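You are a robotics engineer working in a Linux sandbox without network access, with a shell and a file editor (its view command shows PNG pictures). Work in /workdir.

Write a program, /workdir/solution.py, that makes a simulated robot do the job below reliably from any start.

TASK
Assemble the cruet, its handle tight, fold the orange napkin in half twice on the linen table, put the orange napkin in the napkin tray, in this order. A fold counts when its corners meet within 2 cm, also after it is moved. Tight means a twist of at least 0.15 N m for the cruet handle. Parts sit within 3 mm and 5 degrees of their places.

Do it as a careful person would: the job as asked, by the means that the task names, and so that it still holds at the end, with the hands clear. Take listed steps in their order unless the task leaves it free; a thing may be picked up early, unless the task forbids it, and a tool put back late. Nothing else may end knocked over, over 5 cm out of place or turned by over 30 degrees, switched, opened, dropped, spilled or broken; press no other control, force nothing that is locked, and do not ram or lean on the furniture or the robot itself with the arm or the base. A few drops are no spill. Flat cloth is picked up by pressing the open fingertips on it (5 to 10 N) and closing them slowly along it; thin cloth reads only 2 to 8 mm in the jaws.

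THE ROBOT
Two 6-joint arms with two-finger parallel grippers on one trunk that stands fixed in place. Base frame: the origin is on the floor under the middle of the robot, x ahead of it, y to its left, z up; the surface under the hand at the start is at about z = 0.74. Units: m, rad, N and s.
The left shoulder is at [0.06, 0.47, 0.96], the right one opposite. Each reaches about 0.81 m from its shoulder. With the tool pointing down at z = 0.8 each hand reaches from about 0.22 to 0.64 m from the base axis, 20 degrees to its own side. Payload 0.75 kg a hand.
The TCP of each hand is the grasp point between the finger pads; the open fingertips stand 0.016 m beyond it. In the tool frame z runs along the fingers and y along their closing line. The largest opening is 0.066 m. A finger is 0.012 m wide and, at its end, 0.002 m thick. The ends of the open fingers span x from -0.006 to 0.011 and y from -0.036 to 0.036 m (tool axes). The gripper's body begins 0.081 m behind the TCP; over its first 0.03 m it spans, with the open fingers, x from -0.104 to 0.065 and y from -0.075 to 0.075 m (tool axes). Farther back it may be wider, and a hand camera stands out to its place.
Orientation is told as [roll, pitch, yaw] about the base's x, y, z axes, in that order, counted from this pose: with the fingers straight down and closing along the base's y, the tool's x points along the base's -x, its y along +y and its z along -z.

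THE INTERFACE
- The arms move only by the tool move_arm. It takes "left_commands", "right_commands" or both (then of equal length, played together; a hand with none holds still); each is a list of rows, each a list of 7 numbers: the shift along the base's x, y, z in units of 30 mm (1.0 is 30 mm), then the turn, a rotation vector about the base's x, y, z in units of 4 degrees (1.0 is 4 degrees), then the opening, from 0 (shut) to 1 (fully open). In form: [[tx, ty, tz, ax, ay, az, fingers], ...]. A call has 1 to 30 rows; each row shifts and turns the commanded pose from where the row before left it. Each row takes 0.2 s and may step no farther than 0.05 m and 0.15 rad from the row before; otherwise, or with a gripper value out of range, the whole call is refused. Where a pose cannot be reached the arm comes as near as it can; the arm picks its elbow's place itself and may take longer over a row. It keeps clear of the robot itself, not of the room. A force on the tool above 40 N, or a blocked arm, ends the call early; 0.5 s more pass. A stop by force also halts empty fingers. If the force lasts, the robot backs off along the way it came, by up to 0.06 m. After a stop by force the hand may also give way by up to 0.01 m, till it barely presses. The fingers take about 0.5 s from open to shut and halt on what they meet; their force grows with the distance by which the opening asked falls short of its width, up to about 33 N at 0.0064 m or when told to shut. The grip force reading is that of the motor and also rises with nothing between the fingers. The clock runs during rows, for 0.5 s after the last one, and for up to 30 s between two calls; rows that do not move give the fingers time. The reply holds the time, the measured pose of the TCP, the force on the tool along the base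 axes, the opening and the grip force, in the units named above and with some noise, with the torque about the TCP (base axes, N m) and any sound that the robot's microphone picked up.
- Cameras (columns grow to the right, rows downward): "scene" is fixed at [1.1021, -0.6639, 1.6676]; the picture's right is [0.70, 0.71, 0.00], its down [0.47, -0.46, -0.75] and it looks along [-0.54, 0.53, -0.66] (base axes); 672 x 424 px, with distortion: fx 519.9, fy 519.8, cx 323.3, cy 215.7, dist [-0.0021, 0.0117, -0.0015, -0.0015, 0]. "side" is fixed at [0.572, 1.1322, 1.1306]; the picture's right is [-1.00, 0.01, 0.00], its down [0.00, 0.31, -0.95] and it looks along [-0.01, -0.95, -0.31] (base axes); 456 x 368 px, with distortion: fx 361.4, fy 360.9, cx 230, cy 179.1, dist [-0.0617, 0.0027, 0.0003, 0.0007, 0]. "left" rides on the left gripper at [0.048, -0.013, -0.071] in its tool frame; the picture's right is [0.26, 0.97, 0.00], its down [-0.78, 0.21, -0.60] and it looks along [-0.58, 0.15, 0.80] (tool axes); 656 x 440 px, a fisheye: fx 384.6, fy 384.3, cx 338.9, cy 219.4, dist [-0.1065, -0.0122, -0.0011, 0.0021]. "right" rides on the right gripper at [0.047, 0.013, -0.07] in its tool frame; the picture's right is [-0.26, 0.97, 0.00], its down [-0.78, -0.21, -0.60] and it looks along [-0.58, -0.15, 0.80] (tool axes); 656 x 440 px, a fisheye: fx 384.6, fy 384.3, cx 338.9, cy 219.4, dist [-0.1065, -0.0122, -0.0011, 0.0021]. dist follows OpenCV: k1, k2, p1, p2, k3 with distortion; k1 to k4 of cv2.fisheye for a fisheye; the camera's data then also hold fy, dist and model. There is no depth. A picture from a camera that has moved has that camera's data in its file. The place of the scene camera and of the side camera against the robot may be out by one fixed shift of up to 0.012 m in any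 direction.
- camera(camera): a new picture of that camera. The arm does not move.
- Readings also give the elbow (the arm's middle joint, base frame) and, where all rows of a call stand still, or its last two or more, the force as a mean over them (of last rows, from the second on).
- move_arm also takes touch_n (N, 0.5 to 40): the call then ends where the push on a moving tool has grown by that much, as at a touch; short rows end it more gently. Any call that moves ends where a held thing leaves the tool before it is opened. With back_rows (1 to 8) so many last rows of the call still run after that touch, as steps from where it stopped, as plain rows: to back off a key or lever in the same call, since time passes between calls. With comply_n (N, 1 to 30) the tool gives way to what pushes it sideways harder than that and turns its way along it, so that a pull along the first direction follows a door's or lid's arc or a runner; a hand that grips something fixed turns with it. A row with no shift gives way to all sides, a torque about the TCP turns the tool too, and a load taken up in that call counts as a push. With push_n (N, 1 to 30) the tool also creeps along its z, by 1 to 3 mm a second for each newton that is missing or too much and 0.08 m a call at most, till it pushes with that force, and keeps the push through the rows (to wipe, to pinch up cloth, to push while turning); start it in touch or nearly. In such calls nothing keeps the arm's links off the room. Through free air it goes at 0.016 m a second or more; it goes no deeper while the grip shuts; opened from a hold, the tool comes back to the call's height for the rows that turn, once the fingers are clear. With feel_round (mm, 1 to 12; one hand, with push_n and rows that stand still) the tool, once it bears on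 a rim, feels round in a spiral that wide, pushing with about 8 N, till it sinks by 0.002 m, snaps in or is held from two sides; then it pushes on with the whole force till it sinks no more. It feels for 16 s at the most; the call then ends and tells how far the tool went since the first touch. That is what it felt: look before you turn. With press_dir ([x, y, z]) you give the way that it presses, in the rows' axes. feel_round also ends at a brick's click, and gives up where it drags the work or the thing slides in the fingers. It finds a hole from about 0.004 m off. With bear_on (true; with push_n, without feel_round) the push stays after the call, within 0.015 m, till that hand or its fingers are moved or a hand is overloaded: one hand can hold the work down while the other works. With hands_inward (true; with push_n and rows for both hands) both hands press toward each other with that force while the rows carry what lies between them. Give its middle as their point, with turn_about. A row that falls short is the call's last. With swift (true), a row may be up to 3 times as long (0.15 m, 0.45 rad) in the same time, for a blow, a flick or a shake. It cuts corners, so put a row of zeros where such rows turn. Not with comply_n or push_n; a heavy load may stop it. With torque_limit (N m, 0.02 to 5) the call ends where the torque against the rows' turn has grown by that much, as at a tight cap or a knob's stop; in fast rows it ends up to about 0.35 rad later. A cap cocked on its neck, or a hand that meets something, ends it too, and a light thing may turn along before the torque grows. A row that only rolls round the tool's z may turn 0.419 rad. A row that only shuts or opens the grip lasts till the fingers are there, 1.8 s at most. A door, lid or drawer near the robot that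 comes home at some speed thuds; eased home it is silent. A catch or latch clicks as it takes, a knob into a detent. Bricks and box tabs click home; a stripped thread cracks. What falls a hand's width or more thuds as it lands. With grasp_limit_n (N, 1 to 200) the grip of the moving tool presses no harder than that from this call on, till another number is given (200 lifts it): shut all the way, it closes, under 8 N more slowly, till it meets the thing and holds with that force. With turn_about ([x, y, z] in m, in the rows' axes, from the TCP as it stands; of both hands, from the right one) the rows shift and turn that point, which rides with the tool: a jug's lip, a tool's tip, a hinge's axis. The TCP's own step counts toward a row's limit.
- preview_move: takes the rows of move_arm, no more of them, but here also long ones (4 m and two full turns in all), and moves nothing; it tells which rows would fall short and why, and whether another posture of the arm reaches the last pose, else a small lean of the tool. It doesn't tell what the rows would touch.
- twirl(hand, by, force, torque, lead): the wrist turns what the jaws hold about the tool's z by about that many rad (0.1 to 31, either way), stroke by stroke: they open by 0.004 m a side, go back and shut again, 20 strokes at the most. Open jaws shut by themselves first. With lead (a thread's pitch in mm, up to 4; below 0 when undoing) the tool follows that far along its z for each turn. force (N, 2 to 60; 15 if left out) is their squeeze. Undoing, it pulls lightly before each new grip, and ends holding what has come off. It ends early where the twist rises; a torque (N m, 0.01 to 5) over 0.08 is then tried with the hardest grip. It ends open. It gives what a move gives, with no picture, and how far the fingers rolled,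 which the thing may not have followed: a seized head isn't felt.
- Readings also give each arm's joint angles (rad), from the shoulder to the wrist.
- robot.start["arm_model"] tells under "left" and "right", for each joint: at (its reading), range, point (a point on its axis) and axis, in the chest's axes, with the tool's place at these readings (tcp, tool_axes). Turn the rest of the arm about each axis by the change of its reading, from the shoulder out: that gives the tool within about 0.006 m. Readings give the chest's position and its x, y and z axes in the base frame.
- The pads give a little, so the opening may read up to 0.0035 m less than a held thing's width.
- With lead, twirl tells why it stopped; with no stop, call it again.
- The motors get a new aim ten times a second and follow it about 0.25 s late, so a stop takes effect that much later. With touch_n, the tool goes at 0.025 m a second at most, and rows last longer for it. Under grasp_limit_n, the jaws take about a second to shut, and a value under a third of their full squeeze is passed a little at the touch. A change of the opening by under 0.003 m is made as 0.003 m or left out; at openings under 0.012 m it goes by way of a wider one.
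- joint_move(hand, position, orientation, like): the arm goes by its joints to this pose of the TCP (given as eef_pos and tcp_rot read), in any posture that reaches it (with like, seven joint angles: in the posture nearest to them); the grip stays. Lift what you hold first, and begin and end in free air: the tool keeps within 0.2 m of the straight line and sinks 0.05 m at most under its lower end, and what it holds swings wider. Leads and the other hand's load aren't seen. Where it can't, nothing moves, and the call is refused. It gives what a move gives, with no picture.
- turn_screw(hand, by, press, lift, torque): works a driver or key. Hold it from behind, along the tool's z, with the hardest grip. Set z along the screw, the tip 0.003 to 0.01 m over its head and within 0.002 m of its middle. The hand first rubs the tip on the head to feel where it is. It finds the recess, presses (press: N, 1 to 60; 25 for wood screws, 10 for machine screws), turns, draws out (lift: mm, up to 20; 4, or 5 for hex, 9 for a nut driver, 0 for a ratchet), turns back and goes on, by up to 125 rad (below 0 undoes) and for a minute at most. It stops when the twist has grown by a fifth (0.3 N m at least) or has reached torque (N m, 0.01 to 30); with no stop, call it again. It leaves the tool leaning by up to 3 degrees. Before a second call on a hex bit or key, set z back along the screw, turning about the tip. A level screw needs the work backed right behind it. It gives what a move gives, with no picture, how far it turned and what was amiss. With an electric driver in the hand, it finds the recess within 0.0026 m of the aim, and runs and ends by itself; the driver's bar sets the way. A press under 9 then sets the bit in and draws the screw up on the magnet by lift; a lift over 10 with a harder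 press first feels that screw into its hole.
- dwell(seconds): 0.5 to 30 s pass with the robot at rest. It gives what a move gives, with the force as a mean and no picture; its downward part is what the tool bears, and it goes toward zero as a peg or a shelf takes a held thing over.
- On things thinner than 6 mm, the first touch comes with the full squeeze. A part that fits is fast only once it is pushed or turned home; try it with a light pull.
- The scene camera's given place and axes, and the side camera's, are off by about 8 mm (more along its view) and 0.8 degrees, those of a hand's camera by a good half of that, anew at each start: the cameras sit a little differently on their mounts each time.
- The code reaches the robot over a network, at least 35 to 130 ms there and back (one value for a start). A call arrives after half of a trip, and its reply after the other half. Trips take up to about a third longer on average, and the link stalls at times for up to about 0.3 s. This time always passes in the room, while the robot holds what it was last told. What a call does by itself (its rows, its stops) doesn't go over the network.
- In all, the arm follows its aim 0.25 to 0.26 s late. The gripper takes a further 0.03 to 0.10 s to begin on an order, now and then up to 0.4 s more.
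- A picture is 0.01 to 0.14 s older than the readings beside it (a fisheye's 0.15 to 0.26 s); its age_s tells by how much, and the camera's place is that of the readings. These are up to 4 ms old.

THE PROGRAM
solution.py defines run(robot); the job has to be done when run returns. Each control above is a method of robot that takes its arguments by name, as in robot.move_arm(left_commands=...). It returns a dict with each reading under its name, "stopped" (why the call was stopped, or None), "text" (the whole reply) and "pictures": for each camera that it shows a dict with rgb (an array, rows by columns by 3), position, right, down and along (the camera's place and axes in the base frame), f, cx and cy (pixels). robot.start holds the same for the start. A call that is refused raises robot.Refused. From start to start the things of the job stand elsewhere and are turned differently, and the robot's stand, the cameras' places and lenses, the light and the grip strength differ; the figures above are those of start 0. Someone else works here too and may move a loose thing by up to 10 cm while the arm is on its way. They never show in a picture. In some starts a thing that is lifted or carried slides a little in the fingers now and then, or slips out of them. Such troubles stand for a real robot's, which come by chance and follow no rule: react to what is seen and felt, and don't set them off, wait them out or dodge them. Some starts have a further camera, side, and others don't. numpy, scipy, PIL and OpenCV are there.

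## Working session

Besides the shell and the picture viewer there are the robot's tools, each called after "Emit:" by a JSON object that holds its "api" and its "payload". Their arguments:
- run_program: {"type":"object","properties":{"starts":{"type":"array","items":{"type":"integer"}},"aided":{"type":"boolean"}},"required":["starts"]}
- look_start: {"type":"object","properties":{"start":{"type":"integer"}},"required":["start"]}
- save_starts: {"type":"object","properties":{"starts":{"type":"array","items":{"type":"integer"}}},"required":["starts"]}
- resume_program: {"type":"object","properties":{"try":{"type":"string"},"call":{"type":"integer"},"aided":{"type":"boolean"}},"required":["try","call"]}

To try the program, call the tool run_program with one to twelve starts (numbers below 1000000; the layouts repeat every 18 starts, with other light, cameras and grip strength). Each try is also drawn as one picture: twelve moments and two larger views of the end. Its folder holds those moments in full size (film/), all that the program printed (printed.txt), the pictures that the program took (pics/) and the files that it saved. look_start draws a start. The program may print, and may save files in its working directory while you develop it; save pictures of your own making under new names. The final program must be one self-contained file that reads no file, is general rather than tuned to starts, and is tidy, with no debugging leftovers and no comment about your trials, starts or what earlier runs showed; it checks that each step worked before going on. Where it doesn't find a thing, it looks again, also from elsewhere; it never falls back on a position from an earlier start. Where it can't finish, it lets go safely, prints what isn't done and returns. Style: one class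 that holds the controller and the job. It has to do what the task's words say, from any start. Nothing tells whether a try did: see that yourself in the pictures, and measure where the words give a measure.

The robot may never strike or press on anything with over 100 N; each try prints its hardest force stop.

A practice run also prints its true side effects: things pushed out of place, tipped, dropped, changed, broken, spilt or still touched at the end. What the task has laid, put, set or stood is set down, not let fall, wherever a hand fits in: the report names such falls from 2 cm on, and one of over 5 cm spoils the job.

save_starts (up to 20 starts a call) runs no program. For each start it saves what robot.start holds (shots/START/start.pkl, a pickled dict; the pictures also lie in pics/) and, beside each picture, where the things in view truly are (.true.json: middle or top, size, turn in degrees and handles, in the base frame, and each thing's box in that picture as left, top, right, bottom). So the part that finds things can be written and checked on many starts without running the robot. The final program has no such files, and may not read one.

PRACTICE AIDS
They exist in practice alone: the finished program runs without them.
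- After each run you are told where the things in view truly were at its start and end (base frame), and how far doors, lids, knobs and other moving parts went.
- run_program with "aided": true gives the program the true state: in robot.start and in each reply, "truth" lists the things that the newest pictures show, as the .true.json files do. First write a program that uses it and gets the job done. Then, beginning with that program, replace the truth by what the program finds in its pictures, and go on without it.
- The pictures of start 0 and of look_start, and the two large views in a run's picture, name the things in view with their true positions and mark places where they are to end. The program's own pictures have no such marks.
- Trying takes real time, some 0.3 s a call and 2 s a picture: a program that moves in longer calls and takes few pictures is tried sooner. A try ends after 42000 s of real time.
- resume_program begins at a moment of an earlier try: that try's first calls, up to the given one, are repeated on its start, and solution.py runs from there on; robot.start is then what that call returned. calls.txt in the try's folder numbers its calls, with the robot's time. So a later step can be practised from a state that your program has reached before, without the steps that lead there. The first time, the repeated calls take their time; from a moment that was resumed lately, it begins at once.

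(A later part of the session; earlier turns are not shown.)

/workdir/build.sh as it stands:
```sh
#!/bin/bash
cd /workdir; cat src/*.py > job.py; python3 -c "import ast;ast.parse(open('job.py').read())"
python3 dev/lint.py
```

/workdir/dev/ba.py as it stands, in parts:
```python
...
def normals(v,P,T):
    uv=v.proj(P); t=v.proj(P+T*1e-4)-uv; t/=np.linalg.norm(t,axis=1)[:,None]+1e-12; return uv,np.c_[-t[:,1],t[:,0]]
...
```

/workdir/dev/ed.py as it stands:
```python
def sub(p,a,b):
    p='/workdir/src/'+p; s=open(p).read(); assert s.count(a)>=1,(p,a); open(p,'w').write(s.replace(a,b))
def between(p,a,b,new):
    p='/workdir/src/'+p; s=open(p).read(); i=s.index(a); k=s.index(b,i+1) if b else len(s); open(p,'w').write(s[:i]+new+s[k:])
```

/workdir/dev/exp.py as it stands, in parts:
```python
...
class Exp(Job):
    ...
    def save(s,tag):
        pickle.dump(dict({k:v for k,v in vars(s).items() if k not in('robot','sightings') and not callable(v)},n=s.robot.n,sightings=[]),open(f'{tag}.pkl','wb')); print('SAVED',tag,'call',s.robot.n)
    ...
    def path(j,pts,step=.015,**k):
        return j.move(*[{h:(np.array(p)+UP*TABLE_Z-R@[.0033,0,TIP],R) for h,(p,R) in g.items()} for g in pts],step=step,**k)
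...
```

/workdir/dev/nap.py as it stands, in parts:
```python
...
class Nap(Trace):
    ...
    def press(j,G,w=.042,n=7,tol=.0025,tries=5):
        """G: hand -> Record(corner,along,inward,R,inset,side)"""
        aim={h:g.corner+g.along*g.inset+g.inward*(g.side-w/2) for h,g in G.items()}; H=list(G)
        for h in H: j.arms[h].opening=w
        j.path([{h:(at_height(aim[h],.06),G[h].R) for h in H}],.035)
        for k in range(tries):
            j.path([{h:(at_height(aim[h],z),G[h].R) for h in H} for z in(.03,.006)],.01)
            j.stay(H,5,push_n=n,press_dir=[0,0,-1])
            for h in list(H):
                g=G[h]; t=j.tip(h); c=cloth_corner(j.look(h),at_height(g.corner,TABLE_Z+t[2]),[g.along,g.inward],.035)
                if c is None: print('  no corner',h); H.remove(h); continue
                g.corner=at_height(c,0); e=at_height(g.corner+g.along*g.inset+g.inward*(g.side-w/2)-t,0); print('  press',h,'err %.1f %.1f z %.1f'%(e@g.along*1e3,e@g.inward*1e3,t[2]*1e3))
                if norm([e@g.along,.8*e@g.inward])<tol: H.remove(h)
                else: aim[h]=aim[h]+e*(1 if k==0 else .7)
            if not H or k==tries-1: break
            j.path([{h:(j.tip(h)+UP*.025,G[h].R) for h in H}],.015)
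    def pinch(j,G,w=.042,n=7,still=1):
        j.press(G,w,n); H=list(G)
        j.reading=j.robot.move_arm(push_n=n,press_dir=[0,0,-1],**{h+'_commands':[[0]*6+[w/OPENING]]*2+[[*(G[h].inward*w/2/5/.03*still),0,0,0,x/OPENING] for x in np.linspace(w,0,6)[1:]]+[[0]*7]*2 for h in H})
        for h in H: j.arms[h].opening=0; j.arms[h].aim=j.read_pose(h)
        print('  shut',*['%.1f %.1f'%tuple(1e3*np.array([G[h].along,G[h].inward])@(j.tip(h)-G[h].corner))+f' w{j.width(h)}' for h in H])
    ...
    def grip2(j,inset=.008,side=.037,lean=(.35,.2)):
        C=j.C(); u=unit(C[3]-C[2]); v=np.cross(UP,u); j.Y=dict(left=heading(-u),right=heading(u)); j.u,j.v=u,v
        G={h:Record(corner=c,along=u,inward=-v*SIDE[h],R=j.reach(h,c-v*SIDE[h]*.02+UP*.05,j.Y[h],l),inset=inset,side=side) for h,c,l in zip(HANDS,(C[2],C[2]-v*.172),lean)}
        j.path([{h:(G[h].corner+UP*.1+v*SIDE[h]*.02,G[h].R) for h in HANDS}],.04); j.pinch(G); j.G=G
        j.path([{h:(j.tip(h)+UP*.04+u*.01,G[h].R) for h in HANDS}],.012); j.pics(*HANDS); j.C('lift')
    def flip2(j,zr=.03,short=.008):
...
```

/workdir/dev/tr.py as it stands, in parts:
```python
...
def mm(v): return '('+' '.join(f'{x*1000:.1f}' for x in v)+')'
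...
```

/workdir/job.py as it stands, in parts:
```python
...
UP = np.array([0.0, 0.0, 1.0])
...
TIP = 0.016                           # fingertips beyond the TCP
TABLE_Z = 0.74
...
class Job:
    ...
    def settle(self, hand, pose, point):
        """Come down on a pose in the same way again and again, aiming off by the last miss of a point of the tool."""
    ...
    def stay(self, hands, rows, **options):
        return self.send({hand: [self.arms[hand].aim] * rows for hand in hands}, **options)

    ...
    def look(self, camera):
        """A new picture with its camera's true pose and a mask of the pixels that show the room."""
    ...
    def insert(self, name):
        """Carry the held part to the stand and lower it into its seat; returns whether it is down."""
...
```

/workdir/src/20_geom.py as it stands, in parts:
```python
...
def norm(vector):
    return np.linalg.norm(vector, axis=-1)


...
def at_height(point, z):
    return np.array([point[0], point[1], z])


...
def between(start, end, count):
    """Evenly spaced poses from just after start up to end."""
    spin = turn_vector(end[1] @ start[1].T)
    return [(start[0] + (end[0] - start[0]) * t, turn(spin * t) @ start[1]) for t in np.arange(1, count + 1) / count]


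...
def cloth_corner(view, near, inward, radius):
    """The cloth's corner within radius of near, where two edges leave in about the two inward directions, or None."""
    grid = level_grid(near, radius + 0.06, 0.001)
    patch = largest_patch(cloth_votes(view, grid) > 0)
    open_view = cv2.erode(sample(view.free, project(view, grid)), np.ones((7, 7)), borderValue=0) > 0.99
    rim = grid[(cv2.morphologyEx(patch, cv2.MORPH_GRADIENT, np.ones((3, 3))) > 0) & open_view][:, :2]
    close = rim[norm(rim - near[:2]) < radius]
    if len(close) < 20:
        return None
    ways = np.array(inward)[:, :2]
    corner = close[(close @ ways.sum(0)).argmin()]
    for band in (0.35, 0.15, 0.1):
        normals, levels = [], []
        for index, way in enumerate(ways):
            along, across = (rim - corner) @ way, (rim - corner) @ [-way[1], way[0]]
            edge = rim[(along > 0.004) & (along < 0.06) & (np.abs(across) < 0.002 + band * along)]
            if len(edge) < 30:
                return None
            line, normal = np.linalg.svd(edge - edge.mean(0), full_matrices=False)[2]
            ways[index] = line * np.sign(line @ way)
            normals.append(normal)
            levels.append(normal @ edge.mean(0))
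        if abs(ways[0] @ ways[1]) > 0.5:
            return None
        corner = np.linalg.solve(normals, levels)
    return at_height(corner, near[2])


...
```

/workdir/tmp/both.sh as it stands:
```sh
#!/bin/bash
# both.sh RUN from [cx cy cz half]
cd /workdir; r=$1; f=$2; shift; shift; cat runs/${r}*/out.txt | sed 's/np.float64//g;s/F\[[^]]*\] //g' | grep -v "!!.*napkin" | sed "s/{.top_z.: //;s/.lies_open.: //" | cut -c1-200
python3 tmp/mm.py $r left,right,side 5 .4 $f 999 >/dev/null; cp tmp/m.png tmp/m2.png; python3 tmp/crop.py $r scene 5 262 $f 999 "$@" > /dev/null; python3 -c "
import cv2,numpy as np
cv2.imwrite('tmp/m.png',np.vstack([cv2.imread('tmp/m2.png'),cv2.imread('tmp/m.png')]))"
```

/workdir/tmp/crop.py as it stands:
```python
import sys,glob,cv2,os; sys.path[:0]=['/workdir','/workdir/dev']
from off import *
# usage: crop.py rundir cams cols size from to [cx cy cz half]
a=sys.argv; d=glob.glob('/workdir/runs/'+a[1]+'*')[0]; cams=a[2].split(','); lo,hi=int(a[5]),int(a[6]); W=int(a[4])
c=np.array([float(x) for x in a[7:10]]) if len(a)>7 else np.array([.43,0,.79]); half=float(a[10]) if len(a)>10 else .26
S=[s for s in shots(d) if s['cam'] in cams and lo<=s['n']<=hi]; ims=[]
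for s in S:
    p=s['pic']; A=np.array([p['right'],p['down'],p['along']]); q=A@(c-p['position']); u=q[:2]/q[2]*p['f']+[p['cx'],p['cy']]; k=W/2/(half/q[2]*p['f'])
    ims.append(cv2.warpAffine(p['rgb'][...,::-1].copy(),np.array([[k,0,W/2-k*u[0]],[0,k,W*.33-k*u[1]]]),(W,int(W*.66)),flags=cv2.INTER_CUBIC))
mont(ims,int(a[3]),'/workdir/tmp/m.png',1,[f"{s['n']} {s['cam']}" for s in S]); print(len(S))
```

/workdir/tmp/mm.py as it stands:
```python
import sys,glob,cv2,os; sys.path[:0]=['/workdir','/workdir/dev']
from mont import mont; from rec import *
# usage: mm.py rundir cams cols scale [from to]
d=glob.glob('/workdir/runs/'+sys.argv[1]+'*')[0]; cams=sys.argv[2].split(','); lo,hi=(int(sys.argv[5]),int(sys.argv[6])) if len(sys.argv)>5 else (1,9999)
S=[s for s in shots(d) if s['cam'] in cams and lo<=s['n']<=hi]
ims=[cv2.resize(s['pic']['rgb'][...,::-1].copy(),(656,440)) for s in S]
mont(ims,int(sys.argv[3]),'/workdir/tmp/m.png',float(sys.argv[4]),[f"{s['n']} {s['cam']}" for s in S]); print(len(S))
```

Emit:
{"api": "resume_program", "payload": {"try": "009_start0", "call": 25, "aided": true}}

```text
start 0: the program ran to its end; ended at 115 s after 74 calls; force stops 0; side effects: none; picture: runs/028_start0/film.png
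truly, at the start (base frame, m): salt pot middle [0.355, -0.272, 0.775], turned -90.0 degrees; pepper pot middle [0.355, -0.342, 0.775], turned -90.0 degrees; oregano pot middle [0.433, -0.45, 0.775], turned -90.0 degrees; mustard pot middle [0.352, -0.418, 0.775], turned -90.0 degrees; cruet column middle [0.5, -0.45, 0.771], turned -90.0 degrees; cruet handle middle [0.55, -0.42, 0.764], turned -90.0 degrees; orange napkin middle [0.452, 0.001, 0.741], its own corners [[0.273, 0.178, 0.741], [0.278, -0.178, 0.741], [0.629, -0.172, 0.741], [0.625, 0.174, 0.741]], 98% lying open; linen table top [0.545, -0.02, 0.74], turned -90.0 degrees; napkin tray top [0.445, 0.32, 0.745], turned -90.0 degrees; cruet tray middle [0.445, -0.36, 0.746], turned -90.0 degrees; cruet stand middle [0.489, -0.324, 0.783], turned -90.0 degrees; napkin tray middle [0.445, 0.32, 0.755], turned -90.0 degrees
truly, at the end (base frame, m): salt pot middle [0.355, -0.272, 0.775], turned -90.0 degrees; pepper pot middle [0.355, -0.342, 0.775], turned -90.0 degrees; oregano pot middle [0.433, -0.45, 0.775], turned -90.0 degrees; mustard pot middle [0.352, -0.418, 0.775], turned -90.0 degrees; cruet column middle [0.5, -0.45, 0.771], turned -90.0 degrees; cruet handle middle [0.55, -0.42, 0.764], turned -90.0 degrees; orange napkin middle [0.302, 0.079, 0.745], its own corners [[0.216, 0.146, 0.741], [0.284, 0.035, 0.745], [0.293, 0.028, 0.745], [0.221, 0.159, 0.741]], 24% lying open; linen table top [0.545, -0.02, 0.74], turned -90.0 degrees; napkin tray top [0.445, 0.32, 0.745], turned -90.0 degrees; napkin tray middle [0.445, 0.32, 0.755], turned -90.0 degrees; cruet tray middle [0.445, -0.36, 0.746], turned -90.0 degrees; cruet stand middle [0.489, -0.324, 0.783], turned -90.0 degrees
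```

```bash
cd /workdir && tmp/both.sh 028 45 .33 0 .80 .25
```

```text
   napkin  [[273, 178, 1], [278, -178, 1], [629, -172, 1], [625, 174, 1]] 0.752, 0.98}
   napkin  [[273, 178, 1], [278, -178, 1], [629, -172, 1], [625, 174, 1]] 0.752, 0.98}
  press left err -0.0 4.0 z -2.4
  press right err 2.1 0.4 z 1.1
  press left err 2.0 1.0 z -2.2
  shut 5.9 31.5 w0.0014 8.4 29.1 w0.0018
   napkin hang [[208, 140, 353], [206, -137, 350], [216, -183, 35], [213, 169, 34]] 1.106, 0.19}
   napkin laid [[378, 139, 177], [376, -136, 174], [232, -184, 1], [221, 170, 1]] 0.93, 0.54}
   napkin down [[228, 135, 53], [235, -146, 49], [232, -184, 1], [221, 170, 1]] 0.807, 0.49}
   napkin fold [[214, 152, 1], [223, -174, 1], [232, -184, 1], [221, 170, 1]] 0.756, 0.5}
SAVED fold1 call 50
   napkin  [[214, 152, 1], [223, -174, 1], [232, -184, 1], [221, 170, 1]] 0.756, 0.5}
   napkin flat [[215, 159, 1], [224, -178, 1], [232, -185, 1], [221, 172, 1]] 0.755, 0.5}
SAVED flat call 56
   napkin  [[215, 159, 1], [224, -178, 1], [232, -185, 1], [221, 172, 1]] 0.755, 0.5}
  no corner left
  press right err 4.2 5.4 z 2.7
  press right err 2.0 -4.9 z 2.9
  press right err -1.4 -3.0 z 3.0
  press right err 0.3 4.5 z 3.1
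  press right err 3.6 0.6 z 3.0
  shut 0.6 32.1 w0.0 6.7 24.2 w0.0019
   napkin lift [[215, 146, 1], [252, -194, 1], [261, -196, 1], [221, 159, 1]] 0.789, 0.46}
SAVED grip2 call 84
   napkin  [[215, 146, 1], [252, -194, 1], [261, -196, 1], [221, 159, 1]] 0.79, 0.46}
   napkin top [[215, 146, 1], [337, -68, 4], [343, -69, 1], [221, 159, 1]] 0.901, 0.32}
  w 0.0 0.0019
   napkin down [[216, 146, 1], [287, 22, 10], [296, 18, 11], [221, 159, 1]] 0.771, 0.24}
   napkin fold2 [[216, 146, 1], [284, 35, 5], [293, 28, 5], [221, 159, 1]] 0.767, 0.24}
SAVED fold2 call 99
```

View /workdir/tmp/m.png

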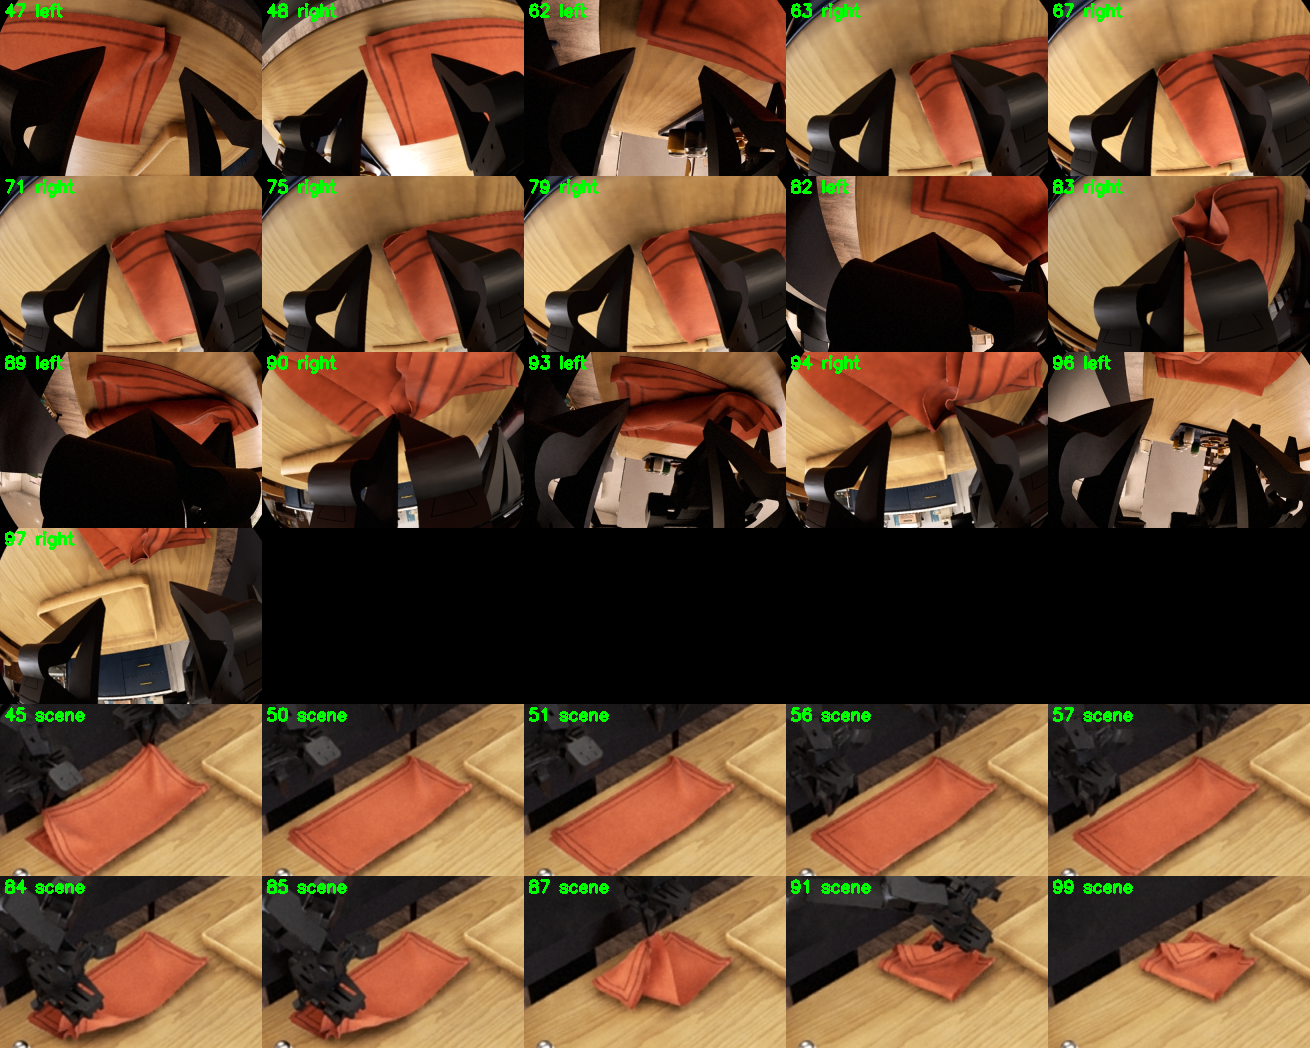

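```bash
cd /workdir && cat > tmp/p.py <<'EOF'
import sys; sys.path.insert(0,'dev')
from ed import *
between('20_geom.py','            if len(edge) < 30','        if abs(ways[0]','''            if len(edge) < 12:
                return None
            if np.ptp(edge @ way) > 0.025:
                line = np.linalg.svd(edge - edge.mean(0), full_matrices=False)[2][0]
                ways[index] = line * np.sign(line @ way)
            normals.append(np.array([-way[1], way[0]]))
            levels.append(normals[-1] @ edge.mean(0))
''')
s=open('dev/nap.py').read()
a=s.index("        aim={h:g.corner"); b=s.index("    def pinch(")
s=s[:a]+'''        H=list(G); T=np.array([.0033,0,TIP]); drift={h:np.zeros(3) for h in H}; z={h:.009 for h in H}
        spot=lambda g:g.corner+g.along*g.inset+g.inward*(g.side-w/2)
        def see(h,z):
            g=G[h]; c=cloth_corner(j.look(h),at_height(g.corner,TABLE_Z+z),[g.along,g.inward],.035)
            if c is None: print('  no corner',h)
            else: g.corner=at_height(c,0)
        for h in H: j.arms[h].opening=w
        j.path([{h:(spot(G[h])-G[h].R[:,2]*.05,G[h].R) for h in H}],.035)
        for h in H: see(h,.002)
        for k in range(tries):
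            j.path([{h:(at_height(spot(G[h])-drift[h],z[h]+.004),G[h].R) for h in H}],.012)
            for h in H: j.settle(h,(at_height(spot(G[h])-drift[h],TABLE_Z+z[h])-G[h].R@T,G[h].R),T)
            t0={h:j.tip(h) for h in H}; j.stay(H,5,push_n=n,press_dir=[0,0,-1])
            for h in list(H):
                g=G[h]; t=j.tip(h); see(h,t[2]); e=at_height(t-spot(g),0); drift[h]=t-t0[h]; print('  press',h,'err %.1f %.1f z %.1f'%(e@g.along*1e3,e@g.inward*1e3,t[2]*1e3),'drift',mm(drift[h]))
                if norm([e@g.along,.8*e@g.inward])<tol: H.remove(h)
            if not H or k==tries-1: break
            j.path([{h:(j.tip(h)+UP*.02,G[h].R) for h in H}],.015)
'''+s[b:]
open('dev/nap.py','w').write(s)
EOF
python3 tmp/p.py; ./build.sh; cat > solution.py <<'EOF'
import sys; sys.path[:0]=['/workdir/dev']
from nap import *
def run(robot):
    j=Nap(robot,'028_start0/flat'); j.grip2(inset=.011); j.save('grip2'); j.flip2(); j.save('fold2')
EOF
```

```text
(no output)
```

Emit:
{"api": "resume_program", "payload": {"try": "028_start0", "call": 56, "aided": true}}

```text
start 0: the program ran to its end; ended at 208 s after 105 calls; force stops 0; side effects: none; picture: runs/029_start0/film.png
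truly, at the start (base frame, m): salt pot middle [0.355, -0.272, 0.775], turned -90.0 degrees; pepper pot middle [0.355, -0.342, 0.775], turned -90.0 degrees; oregano pot middle [0.433, -0.45, 0.775], turned -90.0 degrees; mustard pot middle [0.352, -0.418, 0.775], turned -90.0 degrees; cruet column middle [0.5, -0.45, 0.771], turned -90.0 degrees; cruet handle middle [0.55, -0.42, 0.764], turned -90.0 degrees; orange napkin middle [0.452, 0.001, 0.741], its own corners [[0.273, 0.178, 0.741], [0.278, -0.178, 0.741], [0.629, -0.172, 0.741], [0.625, 0.174, 0.741]], 98% lying open; linen table top [0.545, -0.02, 0.74], turned -90.0 degrees; napkin tray top [0.445, 0.32, 0.745], turned -90.0 degrees; cruet tray middle [0.445, -0.36, 0.746], turned -90.0 degrees; cruet stand middle [0.489, -0.324, 0.783], turned -90.0 degrees; napkin tray middle [0.445, 0.32, 0.755], turned -90.0 degrees
truly, at the end (base frame, m): salt pot middle [0.355, -0.272, 0.775], turned -90.0 degrees; pepper pot middle [0.355, -0.342, 0.775], turned -90.0 degrees; oregano pot middle [0.433, -0.45, 0.775], turned -90.0 degrees; mustard pot middle [0.352, -0.418, 0.775], turned -90.0 degrees; cruet column middle [0.5, -0.45, 0.771], turned -90.0 degrees; cruet handle middle [0.55, -0.42, 0.764], turned -90.0 degrees; orange napkin middle [0.318, 0.047, 0.747], its own corners [[0.214, 0.154, 0.741], [0.366, -0.035, 0.742], [0.368, -0.054, 0.741], [0.22, 0.167, 0.741]], 30% lying open; linen table top [0.545, -0.02, 0.74], turned -90.0 degrees; napkin tray top [0.445, 0.32, 0.745], turned -90.0 degrees; cruet stand middle [0.489, -0.324, 0.783], turned -90.0 degrees; cruet tray middle [0.445, -0.36, 0.746], turned -90.0 degrees; napkin tray middle [0.445, 0.32, 0.755], turned -90.0 degrees
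```

```bash
cd /workdir && tmp/both.sh 029 58 .33 0 .80 .25
```

```text
   napkin  [[215, 159, 1], [224, -178, 1], [232, -185, 1], [221, 172, 1]] 0.755, 0.5}
  ** [68]  left hand out of reach, approached as far as the arm can: row 5 (row 5: the arm would meet the robot's body; short by 0.003 m and 0.0 rad)
  press left err -19.1 -4.2 z 18.3 drift (-0.2 -0.7 0.1)
  press right err 3.3 -1.3 z 3.6 drift (2.1 3.6 -5.2)
  ** [86]  left hand out of reach, approached as far as the arm can: row 5 (row 5: the arm would meet the robot's body; short by 0.003 m and 0.0 rad)
  ** [87]  left hand out of reach, approached as far as the arm can: row 5 (row 5: the arm would meet the robot's body; short by 0.004 m and 0.0 rad)
  ** [89]  left hand out of reach, approached as far as the arm can: row 5 (row 5: the arm would meet the robot's body; short by 0.003 m and 0.0 rad)
  press left err -3.9 -4.1 z 17.8 drift (-0.1 -0.1 -0.2)
  press right err -5.2 2.8 z 3.1 drift (1.9 2.7 -5.7)
  ** [102]  left hand out of reach, approached as far as the arm can: row 5 (row 5: the arm would meet the robot's body; short by 0.003 m and 0.0 rad)
  press left err -0.9 -5.5 z 18.2 drift (-0.1 0.0 -0.2)
  press right err -1.3 3.3 z 3.5 drift (1.0 2.7 -6.0)
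  ** [118]  left hand out of reach, approached as far as the arm can: row 4 (row 4: the arm would meet the robot's body; short by 0.003 m and 0.0 rad)
  ** [120]  left hand out of reach, approached as far as the arm can: row 5 (row 5: the arm would meet the robot's body; short by 0.003 m and 0.0 rad)
  press left err 0.1 -5.1 z 18.0 drift (-0.1 -0.0 -0.1)
  press right err -1.0 -0.5 z 3.6 drift (2.5 2.7 -5.3)
  ** [140]  left hand out of reach, approached as far as the arm can: row 1 (row 1: the arm would meet the robot's body; short by 0.0 m and 0.0 rad)
  press left err -0.1 -3.4 z 18.6 drift (0.0 0.0 0.0)
  shut 4.6 13.3 w0.0 13.6 18.6 w0.0045
   napkin lift [[214, 153, 1], [255, -185, 1], [239, -184, 1], [220, 167, 1]] 0.786, 0.47}
SAVED grip2 call 146
   napkin  [[214, 153, 1], [255, -185, 1], [239, -184, 1], [220, 167, 1]] 0.786, 0.47}
   napkin top [[214, 154, 1], [374, -36, 19], [371, -58, 1], [220, 167, 1]] 0.899, 0.3}
  ** [150]  left hand out of reach, approached as far as the arm can: row 1 (row 1: the arm would meet the other arm; short by 0.01 m and 0.017 rad)
  w 0.0 0.0024
   napkin down [[214, 154, 1], [365, -18, 12], [369, -41, 1], [220, 167, 1]] 0.889, 0.29}
  ** [157]  left hand out of reach, approached as far as the arm can: row 1 (row 1: the arm would meet the other arm; short by 0.05 m and 0.07 rad)
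  ** [160]  left hand out of reach, approached as far as the arm can: row 1 (row 1: the arm would meet the other arm; short by 0.027 m and 0.07 rad)
   napkin fold2 [[214, 154, 1], [366, -35, 2], [368, -54, 1], [220, 167, 1]] 0.775, 0.3}
SAVED fold2 call 161
```

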